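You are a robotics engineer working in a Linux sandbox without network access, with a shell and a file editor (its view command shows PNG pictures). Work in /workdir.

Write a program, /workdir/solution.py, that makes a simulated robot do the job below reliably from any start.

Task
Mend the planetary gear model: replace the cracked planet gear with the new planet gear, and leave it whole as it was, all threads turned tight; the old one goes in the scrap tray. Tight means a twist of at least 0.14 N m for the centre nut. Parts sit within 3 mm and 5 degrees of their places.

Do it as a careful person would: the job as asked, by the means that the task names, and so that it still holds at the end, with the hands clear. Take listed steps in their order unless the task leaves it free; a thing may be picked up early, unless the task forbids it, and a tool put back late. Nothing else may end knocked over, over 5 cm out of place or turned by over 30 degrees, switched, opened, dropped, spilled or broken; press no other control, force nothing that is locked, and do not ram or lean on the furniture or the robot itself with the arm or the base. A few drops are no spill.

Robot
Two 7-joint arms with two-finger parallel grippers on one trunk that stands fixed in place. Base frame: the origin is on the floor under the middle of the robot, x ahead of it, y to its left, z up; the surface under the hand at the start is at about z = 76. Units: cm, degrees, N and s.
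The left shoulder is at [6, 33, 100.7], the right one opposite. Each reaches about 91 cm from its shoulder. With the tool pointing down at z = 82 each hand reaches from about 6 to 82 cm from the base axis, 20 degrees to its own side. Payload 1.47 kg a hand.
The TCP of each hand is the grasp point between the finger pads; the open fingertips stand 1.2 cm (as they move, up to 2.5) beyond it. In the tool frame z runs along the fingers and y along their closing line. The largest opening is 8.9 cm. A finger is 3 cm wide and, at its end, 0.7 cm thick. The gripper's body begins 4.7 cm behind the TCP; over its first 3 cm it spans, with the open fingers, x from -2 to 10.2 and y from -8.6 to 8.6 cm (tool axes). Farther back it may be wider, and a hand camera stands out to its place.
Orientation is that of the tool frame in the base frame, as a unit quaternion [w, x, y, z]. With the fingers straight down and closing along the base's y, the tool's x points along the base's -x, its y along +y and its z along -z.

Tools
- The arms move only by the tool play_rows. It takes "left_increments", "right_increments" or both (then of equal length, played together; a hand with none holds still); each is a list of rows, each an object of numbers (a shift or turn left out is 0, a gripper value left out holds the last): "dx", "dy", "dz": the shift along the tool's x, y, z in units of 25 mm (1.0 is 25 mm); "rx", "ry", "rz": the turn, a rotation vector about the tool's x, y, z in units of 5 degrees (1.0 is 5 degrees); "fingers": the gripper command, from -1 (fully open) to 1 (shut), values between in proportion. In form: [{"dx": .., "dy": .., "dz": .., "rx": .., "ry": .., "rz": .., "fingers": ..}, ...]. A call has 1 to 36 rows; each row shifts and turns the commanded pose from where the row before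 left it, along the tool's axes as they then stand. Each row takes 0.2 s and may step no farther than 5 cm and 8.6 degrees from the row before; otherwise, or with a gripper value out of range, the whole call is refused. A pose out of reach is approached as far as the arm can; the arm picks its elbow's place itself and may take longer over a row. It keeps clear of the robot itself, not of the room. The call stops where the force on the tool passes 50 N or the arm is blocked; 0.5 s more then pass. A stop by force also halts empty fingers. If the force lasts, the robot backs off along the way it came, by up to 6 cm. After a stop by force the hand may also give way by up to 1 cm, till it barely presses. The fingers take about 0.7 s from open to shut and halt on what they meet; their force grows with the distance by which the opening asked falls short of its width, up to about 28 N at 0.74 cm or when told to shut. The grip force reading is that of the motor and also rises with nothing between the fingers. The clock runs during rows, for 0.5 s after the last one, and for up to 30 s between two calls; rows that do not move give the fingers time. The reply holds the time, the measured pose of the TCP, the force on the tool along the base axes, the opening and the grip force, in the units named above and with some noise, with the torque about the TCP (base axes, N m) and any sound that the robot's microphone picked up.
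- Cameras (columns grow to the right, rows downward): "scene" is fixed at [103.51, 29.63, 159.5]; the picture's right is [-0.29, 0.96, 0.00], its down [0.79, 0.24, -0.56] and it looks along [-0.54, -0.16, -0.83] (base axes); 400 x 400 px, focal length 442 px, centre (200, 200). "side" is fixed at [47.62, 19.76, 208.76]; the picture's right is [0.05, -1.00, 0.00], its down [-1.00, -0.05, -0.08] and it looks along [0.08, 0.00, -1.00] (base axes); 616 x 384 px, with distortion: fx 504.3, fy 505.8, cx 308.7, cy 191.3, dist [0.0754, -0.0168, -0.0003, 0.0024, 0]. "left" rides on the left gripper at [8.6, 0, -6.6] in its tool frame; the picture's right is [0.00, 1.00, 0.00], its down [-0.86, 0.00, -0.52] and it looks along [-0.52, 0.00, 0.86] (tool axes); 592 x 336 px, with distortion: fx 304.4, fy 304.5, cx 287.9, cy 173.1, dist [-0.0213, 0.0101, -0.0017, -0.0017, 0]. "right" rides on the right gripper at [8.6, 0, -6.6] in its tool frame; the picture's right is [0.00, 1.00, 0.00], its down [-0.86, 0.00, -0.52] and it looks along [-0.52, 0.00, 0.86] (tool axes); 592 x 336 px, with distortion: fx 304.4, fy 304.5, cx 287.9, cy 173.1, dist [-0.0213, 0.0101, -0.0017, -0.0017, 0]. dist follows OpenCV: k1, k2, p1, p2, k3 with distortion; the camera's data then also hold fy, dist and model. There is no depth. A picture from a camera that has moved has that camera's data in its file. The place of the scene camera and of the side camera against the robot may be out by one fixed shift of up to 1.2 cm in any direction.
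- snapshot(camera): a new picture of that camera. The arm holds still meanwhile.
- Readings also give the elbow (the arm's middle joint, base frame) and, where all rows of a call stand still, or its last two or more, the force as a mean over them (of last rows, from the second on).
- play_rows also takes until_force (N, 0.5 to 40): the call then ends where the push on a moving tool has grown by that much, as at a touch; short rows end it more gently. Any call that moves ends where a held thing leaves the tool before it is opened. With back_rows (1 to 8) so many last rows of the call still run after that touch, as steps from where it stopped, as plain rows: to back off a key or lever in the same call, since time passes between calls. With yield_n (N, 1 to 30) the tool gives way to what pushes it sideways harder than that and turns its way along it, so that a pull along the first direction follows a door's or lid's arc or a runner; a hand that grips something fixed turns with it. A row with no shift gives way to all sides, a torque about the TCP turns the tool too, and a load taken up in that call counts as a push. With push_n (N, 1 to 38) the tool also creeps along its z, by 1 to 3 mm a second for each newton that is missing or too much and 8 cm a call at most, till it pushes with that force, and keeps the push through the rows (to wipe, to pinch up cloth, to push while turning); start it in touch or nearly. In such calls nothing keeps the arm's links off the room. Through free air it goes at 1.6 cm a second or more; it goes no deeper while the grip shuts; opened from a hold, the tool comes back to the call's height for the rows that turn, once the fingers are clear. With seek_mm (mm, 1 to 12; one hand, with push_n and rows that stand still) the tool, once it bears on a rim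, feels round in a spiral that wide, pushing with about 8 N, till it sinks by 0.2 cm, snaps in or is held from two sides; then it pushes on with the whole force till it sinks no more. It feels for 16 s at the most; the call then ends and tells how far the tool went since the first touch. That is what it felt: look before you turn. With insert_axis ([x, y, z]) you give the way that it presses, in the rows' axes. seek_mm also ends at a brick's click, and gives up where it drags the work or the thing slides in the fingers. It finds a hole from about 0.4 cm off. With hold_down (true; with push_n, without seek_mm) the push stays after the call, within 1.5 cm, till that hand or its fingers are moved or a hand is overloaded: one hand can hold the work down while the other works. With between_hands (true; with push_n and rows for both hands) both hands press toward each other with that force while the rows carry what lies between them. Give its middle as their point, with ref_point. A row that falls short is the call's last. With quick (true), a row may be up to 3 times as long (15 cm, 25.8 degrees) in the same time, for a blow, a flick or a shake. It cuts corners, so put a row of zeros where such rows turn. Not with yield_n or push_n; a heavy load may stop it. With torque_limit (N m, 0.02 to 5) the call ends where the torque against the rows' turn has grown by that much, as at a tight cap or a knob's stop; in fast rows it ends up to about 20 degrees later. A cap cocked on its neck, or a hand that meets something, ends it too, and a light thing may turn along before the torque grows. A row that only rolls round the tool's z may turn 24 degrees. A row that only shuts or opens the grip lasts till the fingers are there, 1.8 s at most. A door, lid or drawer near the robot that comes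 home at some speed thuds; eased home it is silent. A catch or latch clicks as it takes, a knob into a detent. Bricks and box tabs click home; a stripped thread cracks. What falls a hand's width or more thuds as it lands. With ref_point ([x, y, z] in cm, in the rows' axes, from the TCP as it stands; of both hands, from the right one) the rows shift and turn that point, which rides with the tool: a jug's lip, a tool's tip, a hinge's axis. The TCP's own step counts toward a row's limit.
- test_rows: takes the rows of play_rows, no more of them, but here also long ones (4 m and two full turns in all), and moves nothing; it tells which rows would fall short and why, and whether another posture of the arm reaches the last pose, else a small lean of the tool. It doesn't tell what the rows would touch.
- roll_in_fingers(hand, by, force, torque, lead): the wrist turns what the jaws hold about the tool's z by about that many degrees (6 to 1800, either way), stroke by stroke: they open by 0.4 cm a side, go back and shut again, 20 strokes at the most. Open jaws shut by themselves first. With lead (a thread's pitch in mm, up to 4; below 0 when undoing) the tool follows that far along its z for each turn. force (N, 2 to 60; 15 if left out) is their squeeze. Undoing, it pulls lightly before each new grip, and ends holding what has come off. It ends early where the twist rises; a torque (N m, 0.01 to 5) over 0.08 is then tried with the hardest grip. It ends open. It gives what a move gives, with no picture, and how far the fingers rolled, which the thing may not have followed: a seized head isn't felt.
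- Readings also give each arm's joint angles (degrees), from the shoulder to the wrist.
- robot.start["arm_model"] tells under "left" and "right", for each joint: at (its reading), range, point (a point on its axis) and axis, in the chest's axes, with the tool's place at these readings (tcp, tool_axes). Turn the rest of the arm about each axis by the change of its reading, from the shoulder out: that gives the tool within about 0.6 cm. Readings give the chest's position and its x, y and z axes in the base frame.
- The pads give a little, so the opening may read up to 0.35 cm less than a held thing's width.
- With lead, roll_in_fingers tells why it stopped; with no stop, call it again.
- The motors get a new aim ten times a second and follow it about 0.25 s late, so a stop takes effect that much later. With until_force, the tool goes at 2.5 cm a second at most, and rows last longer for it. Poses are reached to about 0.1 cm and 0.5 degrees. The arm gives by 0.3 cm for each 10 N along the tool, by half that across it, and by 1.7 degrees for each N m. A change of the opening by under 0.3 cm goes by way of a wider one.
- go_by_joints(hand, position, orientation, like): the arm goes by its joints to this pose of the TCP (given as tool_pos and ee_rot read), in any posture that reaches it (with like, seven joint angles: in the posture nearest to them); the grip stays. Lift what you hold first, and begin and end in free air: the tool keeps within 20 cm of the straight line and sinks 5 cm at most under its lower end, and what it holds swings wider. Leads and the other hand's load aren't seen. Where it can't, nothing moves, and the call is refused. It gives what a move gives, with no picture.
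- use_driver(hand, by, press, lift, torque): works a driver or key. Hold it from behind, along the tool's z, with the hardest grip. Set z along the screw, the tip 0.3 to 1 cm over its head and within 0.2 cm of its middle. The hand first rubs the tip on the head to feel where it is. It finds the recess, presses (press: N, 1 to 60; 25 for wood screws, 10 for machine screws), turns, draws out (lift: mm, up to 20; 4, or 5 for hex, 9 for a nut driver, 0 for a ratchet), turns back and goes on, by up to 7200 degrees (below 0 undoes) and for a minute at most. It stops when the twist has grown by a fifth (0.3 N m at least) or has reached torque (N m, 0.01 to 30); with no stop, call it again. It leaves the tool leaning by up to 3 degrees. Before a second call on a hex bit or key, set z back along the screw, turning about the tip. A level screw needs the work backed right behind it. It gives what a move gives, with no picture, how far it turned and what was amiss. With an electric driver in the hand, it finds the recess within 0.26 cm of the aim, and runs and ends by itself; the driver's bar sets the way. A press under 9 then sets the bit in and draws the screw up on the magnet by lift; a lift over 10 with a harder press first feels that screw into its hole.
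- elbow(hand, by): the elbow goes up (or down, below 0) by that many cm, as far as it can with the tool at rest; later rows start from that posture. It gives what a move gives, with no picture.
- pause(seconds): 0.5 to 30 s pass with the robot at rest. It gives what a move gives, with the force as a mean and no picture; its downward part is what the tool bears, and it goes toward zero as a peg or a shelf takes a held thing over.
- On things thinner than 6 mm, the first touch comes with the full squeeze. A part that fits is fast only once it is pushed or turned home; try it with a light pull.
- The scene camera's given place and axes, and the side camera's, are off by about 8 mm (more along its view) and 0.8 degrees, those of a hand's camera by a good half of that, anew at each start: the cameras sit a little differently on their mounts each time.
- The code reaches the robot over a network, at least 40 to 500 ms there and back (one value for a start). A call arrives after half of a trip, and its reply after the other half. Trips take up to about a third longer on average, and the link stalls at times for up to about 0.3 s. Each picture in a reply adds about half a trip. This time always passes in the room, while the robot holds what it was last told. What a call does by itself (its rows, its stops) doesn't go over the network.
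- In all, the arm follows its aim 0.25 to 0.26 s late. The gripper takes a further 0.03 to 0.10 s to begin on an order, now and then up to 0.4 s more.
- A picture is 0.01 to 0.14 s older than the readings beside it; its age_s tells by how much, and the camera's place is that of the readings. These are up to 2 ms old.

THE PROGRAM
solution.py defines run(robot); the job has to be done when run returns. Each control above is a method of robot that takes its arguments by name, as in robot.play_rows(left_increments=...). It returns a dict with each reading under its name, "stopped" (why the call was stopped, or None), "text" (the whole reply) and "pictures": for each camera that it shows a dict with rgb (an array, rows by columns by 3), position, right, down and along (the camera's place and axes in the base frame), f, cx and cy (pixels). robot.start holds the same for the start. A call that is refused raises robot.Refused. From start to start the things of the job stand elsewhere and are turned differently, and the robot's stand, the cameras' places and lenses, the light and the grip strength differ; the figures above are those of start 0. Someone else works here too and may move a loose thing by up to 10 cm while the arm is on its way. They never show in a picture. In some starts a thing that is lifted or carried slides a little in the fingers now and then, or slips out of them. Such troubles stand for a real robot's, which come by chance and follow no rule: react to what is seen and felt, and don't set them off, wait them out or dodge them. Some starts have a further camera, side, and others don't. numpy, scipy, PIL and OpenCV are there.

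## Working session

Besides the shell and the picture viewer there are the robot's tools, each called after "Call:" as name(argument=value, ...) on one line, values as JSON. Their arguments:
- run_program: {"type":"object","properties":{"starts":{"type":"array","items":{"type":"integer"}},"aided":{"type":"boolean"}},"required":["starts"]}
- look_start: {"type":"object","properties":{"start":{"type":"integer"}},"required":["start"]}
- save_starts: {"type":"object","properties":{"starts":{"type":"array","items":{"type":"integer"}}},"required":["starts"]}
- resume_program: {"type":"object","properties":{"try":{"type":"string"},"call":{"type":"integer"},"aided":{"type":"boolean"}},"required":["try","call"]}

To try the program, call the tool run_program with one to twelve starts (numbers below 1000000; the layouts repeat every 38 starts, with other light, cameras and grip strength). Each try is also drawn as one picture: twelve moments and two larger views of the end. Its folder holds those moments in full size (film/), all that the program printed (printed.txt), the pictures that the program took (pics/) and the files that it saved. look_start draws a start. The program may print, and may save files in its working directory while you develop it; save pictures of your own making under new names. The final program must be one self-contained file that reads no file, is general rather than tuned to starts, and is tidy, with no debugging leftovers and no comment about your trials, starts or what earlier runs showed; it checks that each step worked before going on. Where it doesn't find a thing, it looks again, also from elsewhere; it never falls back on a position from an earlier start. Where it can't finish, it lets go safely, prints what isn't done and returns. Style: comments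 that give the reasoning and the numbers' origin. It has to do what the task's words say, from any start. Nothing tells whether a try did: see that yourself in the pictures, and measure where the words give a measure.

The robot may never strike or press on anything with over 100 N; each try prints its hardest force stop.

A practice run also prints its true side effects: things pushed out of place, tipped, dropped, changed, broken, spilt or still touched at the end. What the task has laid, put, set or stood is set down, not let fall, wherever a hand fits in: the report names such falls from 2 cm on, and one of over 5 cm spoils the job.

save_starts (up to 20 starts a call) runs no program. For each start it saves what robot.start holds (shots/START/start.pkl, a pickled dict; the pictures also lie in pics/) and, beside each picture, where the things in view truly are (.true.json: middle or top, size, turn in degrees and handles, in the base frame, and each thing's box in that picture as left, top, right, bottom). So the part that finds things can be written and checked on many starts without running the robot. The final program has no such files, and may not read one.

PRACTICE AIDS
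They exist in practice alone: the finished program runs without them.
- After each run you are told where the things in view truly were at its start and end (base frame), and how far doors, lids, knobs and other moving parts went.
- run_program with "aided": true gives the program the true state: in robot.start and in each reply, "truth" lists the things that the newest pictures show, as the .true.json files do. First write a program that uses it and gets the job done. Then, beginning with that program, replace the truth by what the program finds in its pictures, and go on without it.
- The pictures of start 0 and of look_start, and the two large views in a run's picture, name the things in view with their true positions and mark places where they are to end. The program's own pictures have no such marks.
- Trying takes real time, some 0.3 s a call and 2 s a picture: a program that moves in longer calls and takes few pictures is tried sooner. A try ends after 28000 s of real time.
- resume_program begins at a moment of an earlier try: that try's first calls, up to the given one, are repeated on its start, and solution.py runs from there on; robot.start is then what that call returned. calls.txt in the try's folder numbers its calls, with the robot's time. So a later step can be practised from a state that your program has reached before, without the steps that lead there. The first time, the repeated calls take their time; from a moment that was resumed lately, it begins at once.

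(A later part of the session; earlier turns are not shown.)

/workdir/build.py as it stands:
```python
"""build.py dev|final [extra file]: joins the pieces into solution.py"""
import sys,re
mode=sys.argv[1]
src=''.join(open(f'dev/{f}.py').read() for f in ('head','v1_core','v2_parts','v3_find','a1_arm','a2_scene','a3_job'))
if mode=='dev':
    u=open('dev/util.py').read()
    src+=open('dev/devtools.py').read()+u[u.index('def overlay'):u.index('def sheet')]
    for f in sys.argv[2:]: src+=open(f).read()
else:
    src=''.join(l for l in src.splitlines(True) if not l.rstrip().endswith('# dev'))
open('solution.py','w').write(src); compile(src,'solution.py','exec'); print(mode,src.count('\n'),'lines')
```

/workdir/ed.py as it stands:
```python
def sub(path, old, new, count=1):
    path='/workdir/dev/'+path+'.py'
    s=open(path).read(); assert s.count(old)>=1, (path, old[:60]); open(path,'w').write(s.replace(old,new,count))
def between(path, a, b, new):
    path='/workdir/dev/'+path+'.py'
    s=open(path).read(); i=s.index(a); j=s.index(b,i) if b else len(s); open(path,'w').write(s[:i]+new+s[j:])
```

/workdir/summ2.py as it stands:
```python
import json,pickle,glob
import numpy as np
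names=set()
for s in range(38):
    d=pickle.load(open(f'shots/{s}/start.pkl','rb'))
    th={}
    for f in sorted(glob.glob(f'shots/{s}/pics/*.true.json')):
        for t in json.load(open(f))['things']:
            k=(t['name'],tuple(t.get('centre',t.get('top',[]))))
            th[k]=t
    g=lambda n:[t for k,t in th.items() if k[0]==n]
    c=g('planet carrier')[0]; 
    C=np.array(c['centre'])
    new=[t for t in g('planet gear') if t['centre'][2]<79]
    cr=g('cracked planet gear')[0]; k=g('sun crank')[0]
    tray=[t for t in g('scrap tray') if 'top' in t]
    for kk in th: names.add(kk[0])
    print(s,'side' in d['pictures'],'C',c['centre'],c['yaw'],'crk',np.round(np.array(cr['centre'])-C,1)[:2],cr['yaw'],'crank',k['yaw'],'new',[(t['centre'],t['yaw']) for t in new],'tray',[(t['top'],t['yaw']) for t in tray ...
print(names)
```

```bash
cd /workdir && cat dev/a2_scene.py dev/devtools.py
```

```text
# ---------------------------------------------------------------------------
# Looking: keeps track of where everything is
# ---------------------------------------------------------------------------

# TCP height over the table at which a held gear, 3.75 under it, clears the post by 1 cm.
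CARRY = 15.0
# Points whose views from above cover the table within reach.
LOOKOUTS = [(62, 15), (62, 42), (62, -12), (44, 15), (78, 15), (44, 42), (44, -12), (76, 42), (72, -12)]
# A right fit finds over 0.7 of an outline in a near view, a wrong one under 0.5.
GOOD_SHARE = 0.48


class Scene:
    def __init__(self, robot, arm):
        self.robot, self.arm = robot, arm
        self.model = Model()
        self.loose = {}  # where each thing that is neither mounted nor held was last seen
        self.held = self.grasp = None  # the part in the fingers, and its pose in the tool frame
        self.map = None
        self.mount = np.zeros(6)
        self.camera_in_tool = camera_pose(robot.start["pictures"][arm.hand]).seen_from(Body(None, arm.p, arm.R))

    def look(self):
        picture = self.robot.snapshot(camera=self.arm.hand)["pictures"][self.arm.hand]
        # The picture's own position is up to 0.1 cm at odds with the reading that the arm is steered by.
        tool = Body(None, self.arm.p, camera_pose(picture).R @ self.camera_in_tool.R.T)
        view = View(picture, self.camera_in_tool.carried_by(tool), self.mount)
        view.tool, view.in_hand = tool, finger_bodies(tool.p, tool.R, self.arm.width)
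        dev_view(self, view)  # dev
        return view

    def others(self, thing=None, view=None):
        """All known bodies but this thing's; with a view, the held part's too."""
        bodies = self.model.bodies(without=thing) if RING in self.loose else []
        bodies += [body for key, body in self.loose.items() if key not in (thing, RING)]
        if view and self.held not in (None, thing):
            bodies.append(self.grasp.carried_by(view.tool))
        return bodies

    def rise(self):
        arm, height = self.arm, self.model.table + CARRY
        if arm.aim[2] < height - 0.01:
            arm.go(at_height(arm.aim, height), None, self.needed_lean(at_height(arm.aim, height), arm.lean), step=2)

    def needed_lean(self, p, otherwise=(0, 0)):
        angle = self.arm.lean_to_reach(p)
        return lean_towards(self.arm.azimuth(p), angle) if angle else otherwise

    def hover(self, p, yaw=None):
        """Bring the hand over p at carrying height; where it has to lean, the camera goes outside."""
        arm = self.arm
        self.rise()
        p = at_height(p, self.model.table + CARRY)
        middle, play = arm.middle_yaw(p), 0 if arm.lean_to_reach(p) > 6 else arm.ROLL
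        yaw = np.clip(arm.yaw if yaw is None else yaw, middle - play, middle + play)
        arm.go(p, yaw, self.needed_lean(p), rest=2)

    def overview(self, xy):
        """A picture from 43 cm up; the lean of 25 degrees sets the camera nearly straight down."""
        arm = self.arm
        self.rise()
        outward = arm.azimuth(at_height(xy, 0))
        distance = min(flat_distance(xy, arm.shoulder), 72)
        arm.open_to(8.9)
        arm.go(at_height(arm.shoulder + distance * unit(outward), self.model.table + 33),
               outward + 180, lean_towards(outward, 25), rest=2)
        return self.look()

    # -- the model ---------------------------------------------------------

    def survey(self):
        """Find the model, calibrate the camera on it and measure how its parts stand."""
        arm, model = self.arm, self.model
        centre = self.locate(RING).p
        middle, views, rings = arm.middle_yaw(centre), [], []
        arm.open_to(8.9)
        for yaw in middle + np.array([-135, -45, 45, 135]):
            self.hover(centre, yaw)
            views.append(self.look())
            rings.append(self.recognise(views[-1], RING, centre, 3))
            if rings[-1] is None:
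                raise Mishap("the model is no longer where it was seen")
        # The camera's error turns with the hand, so it drops out of the mean of four ways round.
        centre = at_height(np.mean([ring.p for ring in rings], 0), model.table)
        shift = np.mean([(centre - ring.p) @ view.camera.R for ring, view in zip(rings, views)], 0)
        self.mount = self.mount + np.r_[shift, 0, 0, 0]
        # Only views with a lean tell the table's height from the camera's.
        for side in (90, -90):
            outward = arm.azimuth(centre)
            arm.go(centre + [0, 0, CARRY] - 4 * unit(outward + side) - 2 * unit(outward),
                   middle, lean_towards(outward + side, 20), rest=3)
            views.append(self.look())
        self.hover(centre)
        for view in views:
            view.set_mount(self.mount)
        model.state[:4] = [*centre, rings[0].yaw]
        model.mounted = [OLD_GEAR, SPIDER, CRANK, COLLAR, NUT]
        self.calibrate(views, model.frame, (8, 5, 3, 2))
        for index, period, part in ((Model.CARRIER, 120, SPIDER), (Model.SUN, 360, CRANK), (Model.NUT, 60, NUT)):
            self.scan(views[:2], index, np.arange(0, period, 2.0), lambda state: [model.seat(part, state)])
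        self.scan(views[:2], Model.PLANETS, np.arange(0, 24, 2.0),
                  lambda state: [model.planet(pin, state) for pin in range(3)])
        shares = self.calibrate(views, model.bodies, (3, 2, 1.5))
        note("survey", self.mount.round(2), model.state.round(2), np.round(shares, 2))  # dev
        dev_overlay("survey", views[1], model.bodies())  # dev
        if min(shares[0], *shares[-4:]) < 0.4:
            raise Mishap("the model does not look as expected")
        self.find_cracked_gear(views[:4])
        self.map = TableMap(model.axis)

    def scan(self, views, index, angles, bodies):
        """Set one angle of the model's state to the value that suits the pictures best."""
        def score(angle):
            self.model.state[index] = angle
            return sum(edge_score(view, bodies(self.model.state)) for view in views)
        self.model.state[index] = max(angles, key=score)

    def calibrate(self, views, bodies, reaches):
        def scene(x, view):
            view.set_mount(x[:6])
            return bodies(x[6:]), []
        # The task gives the camera's error as about 0.5 cm and 0.5 degrees.
        x, shares = fit_edges(views, scene, np.r_[self.mount, self.model.state],
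                              [0.5] * 6 + [1, 1, 0.3, 3, 3, 3, 3, 3], reaches)
        self.mount, self.model.state = x[:6], x[6:]
        return shares

    def find_cracked_gear(self, views):
        """The cracked gear is the faded one; the sound ones are orange like the new one."""
        model = self.model
        above = [model.seat(part) for part in (SPIDER, CRANK, COLLAR, NUT)]
        orange = [np.mean([colour_share(view, model.planet(pin, model.state), NEW_GEAR.hue, above)
                           for view in views]) for pin in range(3)]
        note("orange", np.round(orange, 2))  # dev
        faded, second, _ = np.argsort(orange)
        if orange[faded] > 0.6 * orange[second]:
            raise Mishap("no planet gear stands out as the cracked one")
        model.state[Model.CARRIER] += 120 * faded

    def track_model(self, view):
        """Update the model from a near view; the board is loose and the gears turn freely."""
        model = self.model
        hiding = self.others(RING, view)[len(model.bodies()):]

        def refit():
            model.state, shares = fit_edges([view], lambda state, _: (model.bodies(state), hiding), model.state,
                                            [0.3, 0.3, 0.001, 2, 2, 4, 4, 4])
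            note("   model", model.state.round(2), np.round(shares, 2))  # dev
            return shares[0], max(shares[2:4])

        before = model.state.copy()
        ring, planets = refit()
        if ring < 0.5:
            dev_overlay("model", view, model.bodies())  # dev
            model.state = before
            found = self.locate(RING)
            model.state[[0, 1, 3]] = [*found.p[:2], found.yaw]
            raise Mishap("the model has been moved")
        if planets < 0.4:
            dev_overlay("train", view, model.bodies())  # dev
            states = [model.state + angle * Model.TRAIN for angle in np.arange(-20, 20.1, 0.5)]
            model.state = max(states, key=lambda state: edge_score(view, model.bodies(state)[2:], hiding))
            refit()
        self.loose[RING] = model.frame(model.state)[0]

    # -- single things -----------------------------------------------------

    def confirm(self, view, thing, guess, sigma):
        """The thing's body if it is near the guess, else None."""
        hiding = [] if thing is RING else self.others(thing, view)
        if colour_share(view, guess, thing.hue, hiding) < 0.3:
            return None
        body, share = fit_body(view, guess, sigma, hiding)
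        if thing is RING:
            # The ring fits nearly as well a tooth further on, so the board settles its yaw.
            yaw = max(np.arange(0, 360.0), key=lambda yaw: edge_score(view, self.model.frame([*body.p, yaw])))
            body, share = fit_body(view, Body(RING.shape, body.p, yaw), sigma)
        colour = colour_share(view, body, thing.hue, hiding)
        note("   confirm", thing.name, body.p.round(2), round(body.yaw, 1), "tilt", round(body.tilt, 1), "share", round(share, 2), "colour", round(colour, 2))  # dev
        dev_overlay(thing.name, view, [body], hiding)  # dev
        return body if share > GOOD_SHARE and colour > 0.5 else None

    def support(self, p):
        """Height of what a loose thing at p lies on: the tray's floor, the board or the table."""
        floors = [(self.model.frame(self.model.state)[1], BOARD_TOP), (self.loose.get(TRAY), TRAY_FLOOR)]
        for body, height in floors:
            if body and np.isfinite(body.top_over(p)):
                return self.model.table + height
        return self.model.table

    def sightings(self, view, thing, centre, radius):
        """Likely upright poses of the thing, best first."""
        poses = likely_poses(view, thing, at_height(centre, self.model.table), radius)
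        if isinstance(thing, Part):
            for pose in poses:
                # Seen from one place, a thing on something higher lies nearer along the same ray.
                face = view.project(pose.p + [0, 0, thing.face])
                level = self.support(view.on_plane(face, self.model.table + BOARD_TOP))
                pose.p = view.on_plane(face, level + thing.face) - [0, 0, thing.face]
            poses = [pose for pose in poses if flat_distance(pose.p, self.model.axis) > RING_RADIUS]
        return [pose for pose in poses if colour_share(view, pose, thing.hue) > 0.4]

    def recognise(self, view, thing, centre, radius):
        height = 1.0 if thing is RING and not self.model.mounted else 0.01
        for guess in self.sightings(view, thing, centre, radius):
            body = self.confirm(view, thing, guess, [0.5, 0.5, height, 0.01, 0.01, 8])
            if body:
                return body
        return None

    def on_its_shaft(self, view, part):
        """The part's body if it is on its post or pin, seated or stuck higher up."""
        seat = self.model.seat(part)
        hiding = self.others(part, view)
        guesses = [seat.moved(np.array([0, 0, lift, 0, 0, turn]))
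                   for lift in np.arange(0, part.entries[0] - part.seat + 0.1, 0.1)
                   for turn in (range(0, 60, 10) if part is NUT else [0])]
        guesses.sort(key=lambda body: -edge_score(view, [body], hiding))
        sigma = [0.02, 0.02, 0.3, 1.5, 1.5, 4]
        guess = max([seat, *guesses[:3]], key=lambda body: fit_body(view, body, sigma, hiding)[1])
        return self.confirm(view, part, guess, sigma)

    def inspect(self, thing, p):
        """Look for the thing from right over p, and note where it is."""
        model = self.model
        self.hover(p)
        view = self.look()
        body = None
        if isinstance(thing, Part) and flat_distance(p, model.axis) < RING_RADIUS:
            self.track_model(view)
            body = self.on_its_shaft(view, thing)
        seated = body and body.p[2] - model.seat(thing).p[2] < 0.15 and body.tilt < 5
        body = body or self.recognise(view, thing, p, 10)
        if thing in model.mounted:
            model.mounted.remove(thing)
        if thing is not RING:
            self.loose.pop(thing, None)
        if seated:
            model.mounted.append(thing)
        elif body:
            self.loose[thing] = body
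        return body

    def locate(self, thing):
        """Where the thing is now: looks where it was last seen, then all over the table."""
        last = self.model.seat(thing) if thing in self.model.mounted else self.loose.get(thing)
        body = last and self.inspect(thing, last.p)
        if body:
            return body
        lookouts = [last.p] + sorted(LOOKOUTS, key=lambda xy: flat_distance(xy, last.p)) if last else LOOKOUTS
        for xy in lookouts:
            view = self.overview(xy)
            for guess in self.sightings(view, thing, xy, 30):
                guess, share = fit_body(view, guess, [1, 1, 0.01, 0.01, 0.01, 8])
                note("   sighting", thing.name, guess.p.round(1), round(share, 2))  # dev
                if share > 0.4 and self.arm.lean_to_reach(guess.p) < 40:
                    body = self.inspect(thing, guess.p)
                    if body:
                        return body
        raise Unfinished(f"the {thing.name} is nowhere to be seen")

    # -- the table ---------------------------------------------------------

    def map_table(self, xy):
        """Bring the map up to date around xy; the fingers hide what is over 11 cm nearer than the hand."""
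        view = self.overview(xy - 9 * unit(self.arm.azimuth(xy)))
        self.map.update(view, self.others())
        dev_map(self, view)  # dev

    def parking_spot(self, part):
        """The middle of a bare spot near the model with room for the part and the open fingers."""
        grid = self.map.grid
        taken = self.map.relief(self.others(part)) > 0
        from_model = np.linalg.norm(grid - self.model.axis, axis=2)
        from_shoulder = np.linalg.norm((grid - self.arm.shoulder)[..., :2], axis=2)
        # Under 15 cm the gripper's body would meet the crank; over 68 the arm is nearly stretched.
        in_range = (from_model > 15) & (from_shoulder > 30) & (from_shoulder < 68)
        # Best is near the model, yet with the gripper's body (11 cm) off clutter and the table's edge.
        cost = from_model - 0.7 * np.minimum(self.map.distance_to(self.map.clutter), 11)
        # The big parts that are still to come off have the first choice.
        for candidate in [big for big in (SPIDER, CRANK) if big in self.model.mounted and big is not part] + [part]:
            room = self.map.distance_to(taken)
            usable = in_range & (room > candidate.room)
            if usable.any():
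                spot = grid[usable][(cost - 1.5 * np.minimum(room, candidate.room + 1.5))[usable].argmin()]
                taken |= np.linalg.norm(grid - spot, axis=2) < candidate.room
        if not usable.any():
            raise Unfinished(f"there is no room on the table for the {part.name}")
        return spot


# ---- dev only ----
import time as _time, os as _os, pickle as _pickle
_D = dict(n=0, log=None, k=0)
np.set_printoptions(suppress=True, linewidth=200)
def note(*a):
    print(*a, file=_D['log'], flush=True)
def dev_start(robot):
    _D.update(n=0, k=0, log=open('log.txt', 'w'), t0=_time.process_time(), views=[])
    snap = robot.snapshot
    class R: pass
    _D['robot'] = robot
def dev_end(job):
    note('END t', job.arm.reply['time_s'], 'cpu', round(_time.process_time() - _D['t0']), 'pictures', _D['n'])
def dev_stop(arm):
    s = arm.reply['stopped'] or 'OUT OF REACH'
    extra = [l[:100] for l in arm.reply['text'].split('\n') if not l.startswith(('time_s', 'left_', 'right_', 'chest', 'left joints', 'right joints', 'stopped in'))]
    if 'as was asked' not in s or extra: note('   STOP', arm.reply['time_s'], s[:110], extra, arm.p, 'w', arm.width)
def dev_view(scene, view):
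    _D['n'] += 1; view.n = _D['n']
    note('  look', view.n, 't', scene.arm.reply['time_s'], view.tool.p.round(1), 'yaw', round(scene.arm.yaw), 'lean', scene.arm.lean.round(), 'w', scene.arm.width)
    _D['views'].append(dict(n=view.n, mount=scene.mount.copy(), w=scene.arm.width, tool=(view.tool.p, view.tool.R), camera=(view.camera.p, view.camera.R), state=scene.model.state.copy(), mounted=[p.name for p in scene.model.mounted], held=scene.held and scene.held.name, fits=[]))
    _pickle.dump(_D['views'], open('views.pkl', 'wb'))
def dev_overlay(tag, view, fitted, hiding=()):
    _D['k'] += 1
    _D['views'][view.n - 1]['fits'].append((tag, fitted[0].p, fitted[0].R))
    cv2.imwrite('o%03d_%d_%s.jpg' % (view.n, _D['k'], tag.replace(' ', '_')), overlay(view, fitted, hiding, pad=25))
def dev_map(scene, view):
    m = scene.map
    top = view.from_above(view.smooth, m.grid[180, 180], 45, m.CELL)[1][:, :, ::-1].copy()
    top[m.clutter] = top[m.clutter] * 0.5 + [0, 0, 120]
    cv2.imwrite('map%03d.png' % view.n, top[::-1, ::-1].astype(np.uint8))
```

```bash
cd /workdir && cat dev/a3_job.py
```

```text
# ---------------------------------------------------------------------------
# Handling
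# ---------------------------------------------------------------------------

UP = np.array([0.0, 0.0, 1.0])
# The thread: M8, right-handed; from tight, the nut comes free after 6.2 turns.
PITCH, THREAD_LENGTH = 0.125, 0.77
# Aiming this much too low presses on the nut with about 8 N. The board is loose and
# weighs only 8 N; without the press it would turn and wander along with the nut.
PRESS = 0.5
# The task asks for 0.14 N m. The twist rises to 0.2 over the thread's last 30 degrees,
# which is how the nut is found, and beyond that steeply.
TIGHT = 0.23
# Offsets (x, y, yaw) at which a part that does not slip on is tried again.
NUDGES = [(0, 0, 0), (0, 0, 0)] + [
    (*(size * unit(45 * ring + 90 * k)[:2]), (-1) ** k * (1 + ring + k // 2))
    for ring, size in enumerate((0.06, 0.12)) for k in range(4)]


def hand_points(width, opening):
    """The undersides of fingertips, knuckles and gripper body (tool frame), with margins."""
    def patch(x0, x1, y0, y1, z, spacing):
        x, y = np.meshgrid(np.arange(x0, x1 + 0.01, spacing), np.arange(y0, y1 + 0.01, spacing))
        half = np.c_[x.ravel(), y.ravel(), np.full(x.size, z)]
        return np.vstack([half, half * [1, -1, 1]])
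    tip = fingertip(width)
    return np.vstack([patch(-1.6, 1.6, width / 2 + 0.2, opening / 2 + 1.0, tip, 0.2),
                      patch(-2.0, 2.0, width / 2 + 0.3, opening / 2 + 4.5, tip - 4.2, 0.5),
                      patch(-2.5, 11.0, 0, 9.0, -4.7, 0.5)])


class Job:
    def __init__(self, robot):
        self.arm, self.other_arm = Arm(robot, "left"), Arm(robot, "right")
        self.scene = Scene(robot, self.arm)
        self.model = self.scene.model
        self.crank_angle = self.first_sight = None
        self.nut_tight = False

    # -- planning ----------------------------------------------------------

    def opening(self, part):
        return part.width + 1.3

    def best_pose(self, arm, part, poses, preferred_yaw):
        """Of the hand poses (p, yaw, lean) that the wrist allows, a clear one near this yaw."""
        obstacles, points = self.scene.others(part), hand_points(part.width, self.opening(part))

        def cost(pose):
            p, yaw, lean = pose
            hand = p + points @ tool_axes(yaw, lean).T
            overlap = max((body.top_over(hand) - hand[:, 2]).max() for body in obstacles)
            beyond = abs(yaw - arm.middle_yaw(p)) - arm.ROLL
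            return 1e4 * (beyond > 0) + 1e3 * np.clip(overlap, 0, 5) + abs(yaw - preferred_yaw)

        poses = [(p, arm.middle_yaw(p) + wrap(yaw - arm.middle_yaw(p)), lean) for p, yaw, lean in poses]
        note("   pose cost", round(min(map(cost, poses))))  # dev
        return min(poses, key=cost)

    def grip_pose(self, arm, part, body):
        angle = arm.lean_to_reach(body.p + (part.tip + fingertip(part.width)) * UP)
        poses = []
        for yaw in body.yaw + part.grip_yaw + np.arange(0, 360, part.grip_period):
            # A lean is about the closing line, and brings a corner of the 3 cm wide fingertip lower.
            lean, corner = lean_towards(yaw + 180, angle), 1.5 * unit(angle)[1]
            closing = yaw + (90 if abs(wrap(yaw + 90 - body.yaw, 120)) < 1 else -90)
            tip = body.p + part.tip * UP + corner * (UP - unit(yaw)) + part.off_centre * unit(closing)
            poses.append((tip - fingertip(part.width) * tool_axes(yaw, lean)[:, 2], yaw, lean))
        if angle or part is CRANK:
            preferred = arm.middle_yaw(body.p)
        elif part is OLD_GEAR and part in self.model.mounted:
            preferred = arm.middle_yaw(body.p) + wrap(bearing(self.model.axis - body.p) - arm.middle_yaw(body.p))
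        elif part is NUT and self.on_post(body):
            preferred = arm.middle_yaw(body.p) - arm.ROLL
        else:
            preferred = arm.yaw
        return self.best_pose(arm, part, poses, preferred)

    def placing_pose(self, arm, part, grasp, target, period, preferred_yaw):
        """The hand pose that brings the held part to the target, turned by any multiple of period."""
        poses = []
        for turn in np.arange(0, 360, period):
            R = rot_z(turn) @ target.R @ grasp.R.T
            poses.append((target.p - R @ grasp.p, *yaw_and_lean(R)))
        return self.best_pose(arm, part, poses, preferred_yaw)

    def on_post(self, body):
        return flat_distance(body.p, self.model.axis) < 0.3

    # -- picking -----------------------------------------------------------

    def grip(self, arm, part, body):
        """From over the part, go down and close on it."""
        p, yaw, lean = self.grip_pose(arm, part, body)
        above = at_height(p, arm.aim[2])
        arm.go(above, yaw, lean if arm.lean_to_reach(above) == 0 else None)
        arm.open_to(self.opening(part))
        arm.go(at_height(p, min(p[2] + part.shape.height + 0.8, above[2])), yaw, lean, step=2, rest=1)
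        arm.go(p, step=0.4, until_force=6)
        arm.settle()
        arm.open_to(0)
        note("grip", part.name, arm.p, round(yaw), lean.round(), "w", arm.width, "F", arm.reading("force"))  # dev
        # The nut may be caught on its lobes, which are 0.3 cm wider than its flats.
        if abs(arm.width - part.width) > 0.35:
            raise Mishap(f"the fingers missed the {part.name}")

    def pick(self, part, body):
        arm, scene = self.arm, self.scene
        in_model = flat_distance(body.p, self.model.axis) < RING_RADIUS
        self.grip(arm, part, body)
        if part is NUT and self.on_post(body):
            body = self.unscrew(body)
        # While the part still rests on something, its height is known and one view fixes the rest.
        view = scene.look()
        tilt = 1.5 if in_model else 0.05
        centred = body.p + view.tool.R[:, 1] * ((view.tool.p - body.p) @ view.tool.R[:, 1]) * (part is not SPIDER)
        body, share = fit_body(view, Body(part.shape, centred, body.R), [0.2, 0.2, 0.01, tilt, tilt, 5],
                               scene.others(part))
        scene.held, scene.grasp = part, body.seen_from(view.tool)
        self.first_sight = self.seen_in_hand(view)
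        note("   grasp", scene.grasp.p.round(2), "share", round(share, 2), "tilt", round(body.tilt, 1), "off axis", ((body.p - self.model.seat(part).p) @ view.tool.R).round(2) if in_model else "")  # dev
        dev_overlay("grasp " + part.name, view, [body], scene.others(part))  # dev
        scene.loose.pop(part, None)
        if part in self.model.mounted:
            self.model.mounted.remove(part)
        self.draw_off()

    def held_body(self):
        return self.scene.grasp.carried_by(Body(None, self.arm.p, self.arm.R))

    def draw_off(self):
        """Lift the held part off its shaft, if any, never pulling as hard as the board weighs (8 N)."""
        arm, body = self.arm, self.held_body()
        if flat_distance(body.p, self.model.axis) > RING_RADIUS:
            return
        top = arm.aim[2] + max(self.model.table + self.scene.held.entries[0] + 0.4 - body.p[2], 0.1)
        for _ in range(6):
            if arm.move(at_height(arm.aim, top), step=0.4, until_force=5):
                return
            self.check_width()
            # The arm gives by 0.015 cm for each newton sideways, so this takes the side load off.
            arm.play([{}] * 3)
            arm.go(arm.aim + 0.015 * arm.reading("force") * [1, 1, 0])
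        raise Mishap(f"the {self.scene.held.name} does not come off")

    def check_width(self):
        if abs(self.arm.width - self.scene.held.width) > 0.45:
            raise Mishap(f"the {self.scene.held.name} has left the fingers")

    def seen_in_hand(self, view):
        """Where the held part's outline lies in the picture, and the share of it found."""
        expected = self.scene.grasp.carried_by(view.tool)
        body, share = fit_body(view, expected, [0.2, 0.2, 0.2, 4, 4, 4])
        dev_overlay("in hand", view, [body])  # dev
        rim = expected.shape.edges(1e3 * UP)[0]
        return view.project(body.to_base(rim)), share

    def check_grasp(self, view):
        """A slide along the line of sight hardly shows, so any slide calls for a fresh grip."""
        self.check_width()
        pixels, share = self.seen_in_hand(view)
        slide = np.linalg.norm(pixels - self.first_sight[0], axis=1).mean()
        note("   slide px", round(slide, 2), "share", round(share, 2), "w", self.arm.width)  # dev
        if slide > 1.5 or share < 0.6 * self.first_sight[1]:  # 1.5 px are 0.06 cm
            raise Mishap(f"the {self.scene.held.name} has slid in the fingers")

    # -- putting down ------------------------------------------------------

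    def carry(self, p, yaw, lean, floor=0.0):
        """Bring the hand over p, keeping low so that a part that slips out cannot fall far."""
        arm, scene, table_map = self.arm, self.scene, self.scene.map
        part = scene.held
        # The hand cuts corners by about 0.5 cm; it keeps 0.75 off sideways and 1.2 above.
        relief = self.model.table + 1.2 + np.maximum(
            cv2.dilate(table_map.relief(scene.others(part)), disk(3)), floor)
        points = np.vstack([hand_points(arm.width, arm.width), scene.grasp.to_base(part.shape.cloud)])
        length, angle = flat_distance(p, arm.aim), abs(yaw - arm.yaw) + np.linalg.norm(lean - arm.lean)
        shares = np.linspace(0, 1, int(max(length / 1.0, angle / 7.5)) + 2)
        poses = [(at_height(arm.aim + share * (p - arm.aim), 0), arm.yaw + share * (yaw - arm.yaw),
                  arm.lean + share * (lean - arm.lean)) for share in shares]
        lowest = []
        for place, *turn in poses:
            hand = place + points @ tool_axes(*turn).T
            lowest.append((table_map.read(relief, hand) - hand[:, 2]).max())
        # The way climbs and sinks by 1.5 cm a row at the most.
        rows_apart = np.abs(np.subtract.outer(np.arange(len(poses)), np.arange(len(poses))))
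        heights = np.max(lowest - 1.5 * np.maximum(rows_apart - 1, 0), axis=1)
        note("   carry", np.round(length), round(angle), (heights - self.model.table).round().astype(int)[::3])  # dev
        arm.follow([(at_height(place, z), *turn) for (place, *turn), z in zip(poses, heights)])
        self.check_width()

    def release(self):
        arm, scene = self.arm, self.scene
        part = scene.held
        scene.held, scene.loose[part] = None, self.held_body()
        arm.open_to(self.opening(part))
        scene.rise()

    def set_down(self, p):
        """Go down until the held part touches, which it should do with the hand at p."""
        arm = self.arm
        if arm.aim[2] > p[2] + 1.5:
            arm.go(p + 1.5 * UP, step=0.5, rest=1, until_force=5)
        if arm.move(p - 0.8 * UP, step=0.15, until_force=3):
            raise Mishap("nothing is under the part")
        self.check_width()
        note("   touch", round(arm.p[2] - p[2], 2))  # dev
        self.release()

    def park(self, part):
        arm, scene = self.arm, self.scene
        spot = scene.parking_spot(part)
        # The crank goes back one way round only, so it is laid down the way it sits in the model.
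        seated = self.model.seat(part).R
        target = Body(part.shape, spot - at_height(seated @ part.shape.middle, 0) * (part is CRANK), seated)
        turned_as_seated = yaw_and_lean(target.R @ scene.grasp.R.T)[0]
        middle = arm.middle_yaw(spot)
        preferred = middle + wrap(turned_as_seated - middle) if part is CRANK else arm.yaw
        p, yaw, lean = self.placing_pose(arm, part, scene.grasp, target, 15, preferred)
        self.carry(p, yaw, lean)
        self.set_down(p)

    def scrap(self, part):
        arm, scene = self.arm, self.scene
        for _ in range(3):
            tray = scene.loose[TRAY]
            # The tray has 2.6 cm to spare around the gear; 1.5 of them may save a lean.
            spot = tray.p + TRAY_FLOOR * UP
            if arm.lean_to_reach(spot + 8 * UP):
                spot = spot - 1.5 * unit(arm.azimuth(spot))
            p, yaw, lean = self.placing_pose(arm, part, scene.grasp, Body(part.shape, spot, 0), 15, arm.yaw)
            if arm.lean_to_reach(p + 4 * UP):
                yaw, lean = arm.middle_yaw(p), scene.needed_lean(p + 4 * UP)
                p = at_height(spot - tool_axes(yaw, lean) @ scene.grasp.p, p[2])
            self.carry(p, yaw, lean, floor=TRAY.shape.height)
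            seen = scene.recognise(scene.look(), TRAY, tray.p, 10)
            if seen is None:
                break
            scene.loose[TRAY] = seen
            if flat_distance(seen.p, tray.p) < 0.7:
                return self.set_down(p)
        raise Mishap("the scrap tray is not where it was")

    # -- mounting ----------------------------------------------------------

    def seating_pose(self, part):
        arm, seat = self.arm, self.model.seat(part)
        middle = arm.middle_yaw(seat.p)
        if part is NEW_GEAR:
            preferred = middle + wrap(bearing(self.model.axis - seat.p) - middle)
        else:
            preferred = middle + arm.ROLL if part is NUT else arm.yaw
        p, yaw, lean = self.placing_pose(arm, part, self.scene.grasp, seat, part.period, preferred)
        if np.linalg.norm(lean) > 6 or abs(yaw - middle) > arm.ROLL:
            raise Mishap(f"the {part.name} needs another grip")
        return p, yaw, lean

    def push_down(self, z):
        """Go down to z gently; a side load from a chamfer stops the hand too, so it tries on."""
        arm = self.arm
        for _ in range(4):
            before = arm.p[2]
            if arm.move(at_height(arm.aim, z), step=0.25, until_force=4):
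                break
            self.check_width()
            if before - arm.p[2] < 0.05:
                break
        return arm.p[2] - z

    def slip_on(self, part, rest_height):
        """Lower the held part over its shaft, stage by stage, until it rests at that height."""
        arm, scene = self.arm, self.scene
        heights = [entry + 0.2 for entry in part.entries] + [rest_height - 0.15]
        p, yaw, lean = self.seating_pose(part)
        self.carry(p, yaw, lean)
        arm.go(p + (heights[0] + 0.3 - part.seat) * UP, step=0.5, rest=2, until_force=5)
        view = scene.look()
        self.check_grasp(view)
        scene.track_model(view)
        p, yaw, lean = self.seating_pose(part)
        for stage, (upper, lower) in enumerate(zip(heights, heights[1:])):
            # Once on its pin, the gear can only turn until its teeth find their gaps.
            guided = part is NEW_GEAR and stage > 0
            for dx, dy, turn in NUDGES:
                start = at_height(arm.aim, p[2]) if guided else p + [dx, dy, 0]
                arm.go(start + (upper - part.seat) * UP, yaw + turn * (2 if guided else 1), lean, rest=1)
                if not guided:
                    arm.settle()
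                short = self.push_down(p[2] + lower - part.seat)
                note("   stage", part.name, stage, np.round([dx, dy, turn], 2), "short", round(short, 2), "off(tool)", ((arm.p - p) @ arm.R)[:2].round(2), "F", arm.reading("force") @ arm.R.round())  # dev
                if short < 0.27:
                    break
            else:
                raise Mishap(f"the {part.name} does not go on")

    def mount(self, part):
        self.slip_on(part, part.seat)
        turn = self.crank_angle - self.model.state[Model.SUN]
        if part is CRANK and abs(turn) > 1.5:
            # Turning the crank back to where it stood brings all the gears back with it.
            self.arm.go(None, self.arm.yaw + turn, turn=2, torque_limit=0.15)
            self.model.state += Model.TRAIN * turn / Model.TRAIN[Model.SUN]
        self.release()

    # -- the nut -----------------------------------------------------------

    def turn_nut(self, yaw, turn=23.0, **options):
        """Turn the gripped nut to this yaw, pressing on it and following the thread."""
        arm, start, before = self.arm, self.arm.aim, self.arm.yaw
        arm.go(start - PRESS * UP, step=0.25)
        through = arm.move(arm.aim + PITCH * (yaw - before) / 360 * UP, yaw, turn=turn, **options)
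        note("   turned", round(before), round(arm.yaw), "w", arm.width, "F", arm.reading("force"), "M", arm.reading("moment")[2], "dp", (arm.p - start).round(2))  # dev
        arm.go(start + PITCH * (arm.yaw - before) / 360 * UP, step=0.25)
        self.check_nut()
        return through

    def regrip_nut(self, direction):
        """Open, turn back by whole flats as far as the wrist allows, and grip again.

        Returns the torque sensor's reading with the fingers open.
        """
        arm, axis = self.arm, self.model.axis
        limit = arm.middle_yaw(axis) - direction * arm.ROLL
        arm.open_to(self.opening(NUT))
        arm.go(at_height(axis, arm.aim[2]), limit + direction * ((direction * (arm.yaw - limit)) % 60), (0, 0), turn=23)
        arm.settle()
        zero = arm.twist(1)
        arm.open_to(0)
        self.check_nut()
        return zero

    def nut_is_free(self):
        """A light pull: the nut either comes along or is held by the thread."""
        arm, low = self.arm, self.arm.aim
        free = arm.move(low + 0.5 * UP, step=0.1, until_force=3)
        self.check_nut()
        arm.go(low)
        note("   pull", free)  # dev
        return free

    def check_nut(self):
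        if abs(self.arm.width - NUT.width) > 0.45:
            raise Mishap("the nut has left the fingers")

    def unscrew(self, body):
        """Undo the gripped nut until it is free. Returns its body, still in the fingers."""
        arm = self.arm
        grasp = body.seen_from(Body(None, arm.aim, tool_axes(arm.yaw)))
        free_at = arm.aim[2] + THREAD_LENGTH - (body.p[2] - self.model.seat(NUT).p[2])
        self.nut_tight = False
        self.turn_nut(arm.yaw + 40, turn=4)
        for _ in range(12):
            self.turn_nut(arm.middle_yaw(body.p) + arm.ROLL)
            if arm.aim[2] > free_at - 2 * PITCH and self.nut_is_free():
                return grasp.carried_by(Body(None, arm.p, arm.R))
            self.regrip_nut(1)
        raise Mishap("the nut does not come off")

    def screw_on(self, part):
        arm, scene = self.arm, self.scene
        self.slip_on(part, part.seat + THREAD_LENGTH + 0.05)
        end = arm.middle_yaw(self.model.axis) - arm.ROLL
        for _ in range(3):
            self.push_down(arm.aim[2] - 0.2)
            self.turn_nut(max(arm.yaw - 90, end), turn=15)
            if not self.nut_is_free():
                break
        else:
            raise Mishap("the nut's thread does not catch")
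        scene.held, scene.loose[NUT] = None, self.model.seat(NUT)
        self.run_down()

    def run_down(self):
        """Screw the nut down its thread, stroke by stroke, and tighten it."""
        arm = self.arm
        end = arm.middle_yaw(self.model.axis) - arm.ROLL
        zeros = []
        for _ in range(16):
            zeros.append(self.regrip_nut(-1))
            # One call of 36 rows at 7 degrees; from 0.1 N m the hand then stops 10 degrees short of tight.
            limit = np.clip(0.1 + np.mean(zeros) - arm.twist(2), 0.05, 0.15)
            if self.turn_nut(max(arm.yaw - 240, end + 45), turn=7, torque_limit=float(limit)):
                continue
            if self.tighten(np.mean(zeros)):
                arm.open_to(self.opening(NUT))
                self.scene.rise()
                return
        raise Mishap("the nut does not come tight")

    def tighten(self, zero):
        """Turn on in small steps, feeling the twist; False if it does not build up."""
        arm, start = self.arm, self.arm.aim
        arm.go(start - PRESS * UP, step=0.25)
        twists = [0.0]
        for _ in range(28):
            arm.go(None, arm.yaw - (1.0 if max(twists) > 0.15 else 2.0))
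            twists.append(arm.twist(2) - zero)
            if twists[-1] > TIGHT:
                twists[-1] = arm.twist(4) - zero
            note("   twist", round(arm.yaw, 1), round(twists[-1], 3))  # dev
            if twists[-1] > TIGHT or (len(twists) > 12 and max(twists) < 0.1):
                break
        arm.go(start, step=0.25)
        self.nut_tight = max(twists[-1], np.mean(twists[-5:]) + 0.05) > TIGHT
        return self.nut_tight

    # -- the steps ---------------------------------------------------------

    def back_off(self):
        """After a mishap: keep a part that is still held, else open; then go straight up."""
        arm, scene = self.arm, self.scene
        arm.play([{}] * 3)
        if scene.held and abs(arm.width - scene.held.width) > 0.45:
            fallen = self.held_body()
            scene.loose[scene.held] = Body(fallen.shape, at_height(fallen.p, self.model.table), fallen.yaw)
            scene.held = None
        if scene.held:
            self.draw_off()
        else:
            arm.open_to(max(arm.width + 0.8, 4))
            scene.rise()

    def attempt(self, step, what, tries=10):
        """Repeat the step until it says that all is well."""
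        upset = False
        for _ in range(tries):
            try:
                if upset:
                    self.back_off()
                upset = False
                if step():
                    return
            except Mishap as mishap:
                print(f"{what}: {mishap}; trying again")
                note("MISHAP", what, mishap)  # dev
                upset = True
        raise Unfinished(f"{what} did not succeed")

    def bring(self, part, put, arrived, what):
        """Move the part until a fresh look shows that it has arrived."""
        scene = self.scene

        def step():
            if scene.held:
                self.park(scene.held)
            far_end = scene.locate(TRAY) if part is OLD_GEAR else scene.loose.get(part)
            scene.map_table((self.model.axis + far_end.p) / 2 if far_end else self.model.axis)
            body = scene.locate(part)
            if not arrived(part, body):
                self.pick(part, body)
                put(part)
                body = scene.locate(part)
            return arrived(part, body)
        note("=====", what, "t", self.arm.reply["time_s"])  # dev
        self.attempt(step, what)

    def is_parked(self, part, body):
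        return flat_distance(body.p, self.model.axis) > 12

    def is_scrapped(self, part, body):
        tray = self.scene.loose.get(TRAY)
        return tray is not None and (np.abs(tray.to_local(body.p)[:2]) < [5, 4]).all()

    def is_mounted(self, part, body):
        return part in self.model.mounted and (part is not NUT or self.nut_tight)

    def get_ready(self):
        # The right hand starts over the work area, so it moves to its own side first.
        self.other_arm.unwind(self.other_arm.shoulder + [30, -3, 10])
        self.arm.unwind(self.arm.shoulder + [40, -5, 10])
        self.arm.open_to(8.9)

    def run(self):
        self.get_ready()
        self.attempt(lambda: self.scene.survey() is None, "surveying the model", tries=3)
        self.crank_angle = self.model.state[Model.SUN]
        for thing in (TRAY, NEW_GEAR):
            self.attempt(lambda: self.scene.locate(thing), f"finding the {thing.name}")
        self.scene.map_table(self.model.axis + 18 * unit(0))
        for part in (NUT, COLLAR, CRANK, SPIDER):
            self.bring(part, self.park, self.is_parked, f"taking the {part.name} off")
        self.bring(OLD_GEAR, self.scrap, self.is_scrapped, "scrapping the cracked gear")
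        for part in (NEW_GEAR, SPIDER, CRANK, COLLAR):
            self.bring(part, self.mount, self.is_mounted, f"putting the {part.name} on")
        self.bring(NUT, self.screw_on, self.is_mounted, "screwing the nut on")
        self.arm.go(self.arm.aim + 6 * UP)


def run(robot):
    dev_start(robot)  # dev
    job = Job(robot)
    try:
        job.run()
        print("The gear model is mended.")
    except Unfinished as reason:
        print(f"Not done: {reason}.")
    dev_end(job)  # dev
```

```bash
cd /workdir && python - <<'E'
from ed import *
sub('a3_job', "if slide > 1.5 or share < 0.6 * self.first_sight[1]:  # 1.5 px are 0.06 cm", "if slide > 2 or share < 0.6 * self.first_sight[1]:  # 2 px are 0.08 cm")
E
python build.py dev && cat sm.sh && cat summ.txt | head -5; python summ2.py | head -45
```

```text
dev 1644 lines
#!/bin/bash
# sm.sh run-prefix [grep -E pattern]: compact summary of each run dir
for d in runs/$1*; do echo "## $d"; sed 's/  */ /g; s/\[ /[/g; s/ \]/]/g' $d/log.txt | grep -E "${2:-stage|MISHAP|STOP|twist|slide|END|pull}" | awk '/twist/{printf "%s ",$3; t=1; next}{if(t)print ""; t=0; print}' | cut -c1-${3:-130}; done
===== 0 ['scene', 'right', 'left', 'side'] [38.04, 33.27, 106.91] [38.26, -8.29, 107.39] [0.0, 0.0, 1.0, 0.0] [0.0, 0.0, 1.0, 0.0] [0.0, 0.01, 100.69]
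    ('centre nut', (61.8, 16.0, 85.6)) [2.9, 2.6, 1.4] -90.0 [84.9, 86.3]
    ('cracked planet gear', (61.8, 12.6, 80.0)) [4.2, 4.2, 2.3] 102.0 [78.9, 81.2]
    ('crank collar', (61.8, 16.0, 84.3)) [2.2, 2.2, 1.0] -90.0 [83.7, 84.8]
    ('dust cloth', (51.2, -30.2, 76.1)) None None None
0 True C [61.8, 16.0, 80.3] -90.0 crk [ 0.  -3.4] 102.0 crank -30.0 new [([60.1, -5.0, 77.2], 108.0)] tray [([75.2, 37.6, 76.4], -65.0)] cloth [[51.2, -30.2]] [104.  30. 160.]
1 True C [71.8, 16.0, 80.3] -90.0 crk [ 0.  -3.4] 102.0 crank -30.0 new [([70.8, -12.3, 77.2], 156.0)] tray [([74.6, 37.0, 76.4], -90.0)] cloth [[61.2, -30.2]] [ 50. -56. 137.]
2 True C [61.8, 26.0, 80.3] -90.0 crk [ 0.  -3.4] 102.0 crank -30.0 new [([70.6, 10.5, 77.2], -146.0)] tray [([77.4, 38.7, 76.4], -83.0)] cloth [[51.2, -20.2]] [ 74. -22. 154.]
3 True C [66.8, 21.0, 80.3] -90.0 crk [ 0.  -3.4] 102.0 crank -30.0 new [([75.8, -3.7, 77.2], -51.0)] tray [([74.0, 44.5, 76.4], -64.0)] cloth [[56.2, -25.2]] [108.  25. 158.]
4 True C [66.8, 21.0, 80.3] -90.0 crk [ 0.  -3.4] 102.0 crank -30.0 new [([55.9, 2.6, 77.2], -27.0)] tray [([66.9, 44.0, 76.4], -120.0)] cloth [[56.2, -25.2]] [ 53. -27. 155.]
5 True C [66.8, 16.0, 80.3] -90.0 crk [ 0.  -3.4] 102.0 crank -30.0 new [([63.1, -9.5, 77.2], -61.0)] tray [([73.0, 36.3, 76.4], -70.0)] cloth [] [ 83. -26. 158.]
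6 True C [71.8, 26.0, 80.3] -90.0 crk [ 0.  -3.4] 102.0 crank -30.0 new [([69.0, 0.5, 77.2], 140.0)] tray [([77.7, 46.0, 76.4], -100.0)] cloth [[61.2, -20.2]] [108. -40. 180.]
7 True C [61.8, 16.0, 80.3] -90.0 crk [ 0.  -3.4] 102.0 crank -30.0 new [([60.4, 0.3, 77.2], -144.0)] tray [([69.7, 38.8, 76.4], -75.0)] cloth [[51.2, -30.1]] [ 95. 102. 160.]
8 True C [61.8, 16.0, 80.3] -90.0 crk [ 0.  -3.4] 102.0 crank -30.0 new [([61.3, -1.6, 77.2], 6.0)] tray [([73.7, 36.9, 76.4], -78.0)] cloth [[51.2, -30.2]] [111. -51. 171.]
9 True C [66.8, 16.0, 80.3] -90.0 crk [ 0.  -3.4] 102.0 crank -30.0 new [([60.3, -9.9, 77.2], -10.0)] tray [([65.6, 35.6, 76.4], -67.0)] cloth [[56.2, -30.2]] [ 93. -21. 153.]
10 True C [56.8, 16.0, 80.3] -90.0 crk [ 0.  -3.4] 102.0 crank -30.0 new [([64.9, -10.3, 77.2], 138.0)] tray [([73.1, 34.4, 76.4], -86.0)] cloth [[46.2, -30.1]] [ 84. -37. 150.]
11 True C [56.8, 16.0, 80.3] -90.0 crk [ 0.  -3.4] 102.0 crank -30.0 new [([59.6, 0.2, 77.2], 79.0)] tray [([63.4, 37.3, 76.4], -72.0)] cloth [[46.2, -30.2]] [ 85. -18. 152.]
12 True C [56.8, 16.0, 80.3] -90.0 crk [ 0.  -3.4] 102.0 crank -30.0 new [([51.9, -5.8, 77.2], 113.0)] tray [([55.8, 36.3, 76.4], -96.0)] cloth [[46.2, -30.2]] [ 42. -30. 156.]
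13 True C [71.8, 16.0, 80.3] -90.0 crk [ 0.  -3.4] 102.0 crank -30.0 new [([69.1, -0.6, 77.2], -55.0)] tray [([71.3, 35.5, 76.4], -104.0)] cloth [] [ 67. -52. 133.]
14 True C [56.8, 21.0, 80.3] -90.0 crk [ 0.  -3.4] 102.0 crank -30.0 new [([62.6, -2.1, 77.2], -135.0)] tray [([64.7, 40.1, 76.4], -76.0)] cloth [[46.2, -25.2]] [ 86. -35. 141.]
15 True C [61.8, 16.0, 80.3] -90.0 crk [ 0.  -3.4] 102.0 crank -30.0 new [([63.5, -2.9, 77.2], -4.0)] tray [([66.3, 37.2, 76.4], -56.0)] cloth [[51.2, -30.2]] [ 84. -16. 156.]
16 True C [56.8, 26.0, 80.3] -90.0 crk [ 0.  -3.4] 102.0 crank -30.0 new [([56.9, 9.2, 77.2], -175.0)] tray [([57.2, 49.5, 76.4], -63.0)] cloth [] [ 69. -13. 158.]
17 True C [71.8, 16.0, 80.3] -90.0 crk [ 0.  -3.4] 102.0 crank -30.0 new [([63.6, -6.4, 77.2], 44.0)] tray [([68.3, 37.0, 76.4], -89.0)] cloth [] [ 44.  63. 156.]
18 True C [61.8, 21.0, 80.3] -90.0 crk [ 0.  -3.4] 102.0 crank -30.0 new [([60.9, -0.3, 77.2], 15.0)] tray [([77.9, 41.0, 76.4], -71.0)] cloth [[51.2, -25.2]] [ 84. -34. 150.]
19 True C [66.8, 26.0, 80.3] -90.0 crk [ 0.  -3.4] 102.0 crank -30.0 new [([58.9, 10.8, 77.2], 24.0)] tray [([61.3, 44.3, 76.4], -83.0)] cloth [] [ 38.  84. 143.]
20 True C [66.8, 26.0, 80.3] -90.0 crk [ 0.  -3.4] 102.0 crank -30.0 new [([72.3, 2.4, 77.2], -14.0)] tray [([74.0, 48.0, 76.4], -66.0)] cloth [[56.2, -20.2]] [115.  63. 136.]
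21 True C [61.8, 21.0, 80.3] -90.0 crk [ 0.  -3.4] 102.0 crank -30.0 new [([52.9, 1.8, 77.2], 179.0)] tray [([73.3, 42.4, 76.4], -73.0)] cloth [[51.2, -25.2]] [ 95. -46. 179.]
22 True C [66.8, 16.0, 80.3] -90.0 crk [ 0.  -3.4] 102.0 crank -30.0 new [([69.4, -2.5, 77.2], -175.0)] tray [([64.3, 38.9, 76.4], -110.0)] cloth [[56.2, -30.2]] [108. -48. 166.]
23 True C [61.8, 21.0, 80.3] -90.0 crk [ 0.  -3.4] 102.0 crank -30.0 new [([69.9, -3.8, 77.2], -133.0)] tray [([62.1, 44.1, 76.4], -101.0)] cloth [[51.2, -25.1]] [116.  49. 135.]
24 True C [61.8, 16.0, 80.3] -90.0 crk [ 0.  -3.4] 102.0 crank -30.0 new [([54.2, -7.8, 77.2], 23.0)] tray [([69.7, 39.4, 76.4], -98.0)] cloth [[51.2, -30.2]] [ 97.  72. 133.]
25 True C [46.8, 16.0, 80.3] -90.0 crk [ 0.  -3.4] 102.0 crank -30.0 new [([52.1, -7.9, 77.2], -138.0)] tray [([38.9, 39.2, 76.4], -62.0)] cloth [] [ 58. -48. 137.]
26 True C [46.8, 16.0, 80.3] -90.0 crk [ 0.  -3.4] 102.0 crank -30.0 new [([50.4, -1.0, 77.2], -134.0)] tray [([41.2, 37.4, 76.4], -61.0)] cloth [[36.2, -30.1]] [ 41.  76. 142.]
27 True C [56.8, 16.0, 80.3] -90.0 crk [ 0.  -3.4] 102.0 crank -30.0 new [([65.3, 1.2, 77.2], 140.0)] tray [([73.5, 27.8, 76.4], -100.0)] cloth [[46.2, -30.2]] [ 74. -77. 154.]
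28 True C [71.8, 21.0, 80.3] -90.0 crk [ 0.  -3.4] 102.0 crank -30.0 new [([64.2, 1.4, 77.2], 73.0)] tray [([73.0, 40.3, 76.4], -103.0)] cloth [[61.2, -25.2]] [ 67. -47. 135.]
29 True C [56.8, 16.0, 80.3] -90.0 crk [ 0.  -3.4] 102.0 crank -30.0 new [([52.1, -2.7, 77.2], -109.0)] tray [([52.8, 38.5, 76.4], -77.0)] cloth [[46.2, -30.2]] [ 93.  87. 168.]
30 True C [66.8, 21.0, 80.3] -90.0 crk [ 0.  -3.4] 102.0 crank -30.0 new [([72.0, 1.3, 77.2], -149.0)] tray [([78.7, 38.9, 76.4], -92.0)] cloth [[56.2, -25.2]] [ 55.  79. 143.]
31 True C [71.8, 21.0, 80.3] -90.0 crk [ 0.  -3.4] 102.0 crank -30.0 new [([72.8, 3.9, 77.2], 0.0)] tray [([73.4, 41.5, 76.4], -77.0)] cloth [[61.2, -25.2]] [123.  31. 137.]
32 True C [56.8, 26.0, 80.3] -90.0 crk [ 0.  -3.4] 102.0 crank -30.0 new [([50.3, 6.6, 77.2], 170.0)] tray [([66.8, 49.4, 76.4], -118.0)] cloth [[46.2, -20.1]] [ 60. -34. 154.]
33 True C [56.8, 16.0, 80.3] -90.0 crk [ 0.  -3.4] 102.0 crank -30.0 new [([61.2, -8.2, 77.2], 124.0)] tray [([67.0, 34.2, 76.4], -86.0)] cloth [[46.2, -30.2]] [ 32. -49. 136.]
34 True C [56.8, 16.0, 80.3] -90.0 crk [ 0.  -3.4] 102.0 crank -30.0 new [([53.6, -11.7, 77.2], 117.0)] tray [([64.3, 36.5, 76.4], -106.0)] cloth [[46.2, -30.2]] [ 84. -20. 160.]
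35 True C [61.8, 16.0, 80.3] -90.0 crk [ 0.  -3.4] 102.0 crank -30.0 new [([62.7, -4.0, 77.2], -107.0)] tray [([72.8, 37.8, 76.4], -75.0)] cloth [[51.2, -30.2]] [113. -18. 185.]
36 True C [61.8, 21.0, 80.3] -90.0 crk [ 0.  -3.4] 102.0 crank -30.0 new [([57.9, -3.7, 77.2], -180.0)] tray [([66.1, 42.1, 76.4], -55.0)] cloth [[51.2, -25.2]] [106.  59. 139.]
37 True C [56.8, 26.0, 80.3] -90.0 crk [ 0.  -3.4] 102.0 crank -30.0 new [([41.9, 12.4, 77.2], -172.0)] tray [([65.5, 45.5, 76.4], -122.0)] cloth [[46.2, -20.1]] [ 34.  94. 139.]
{'dust cloth', 'crank collar', 'cam crank', 'planet carrier', 'three-armed spider', 'cracked planet gear', 'scrap tray', 'planetary gear board', 'orange t-shirt', 'planet gear', 'sun crank', 'centre nut', 'sun gear'}
```

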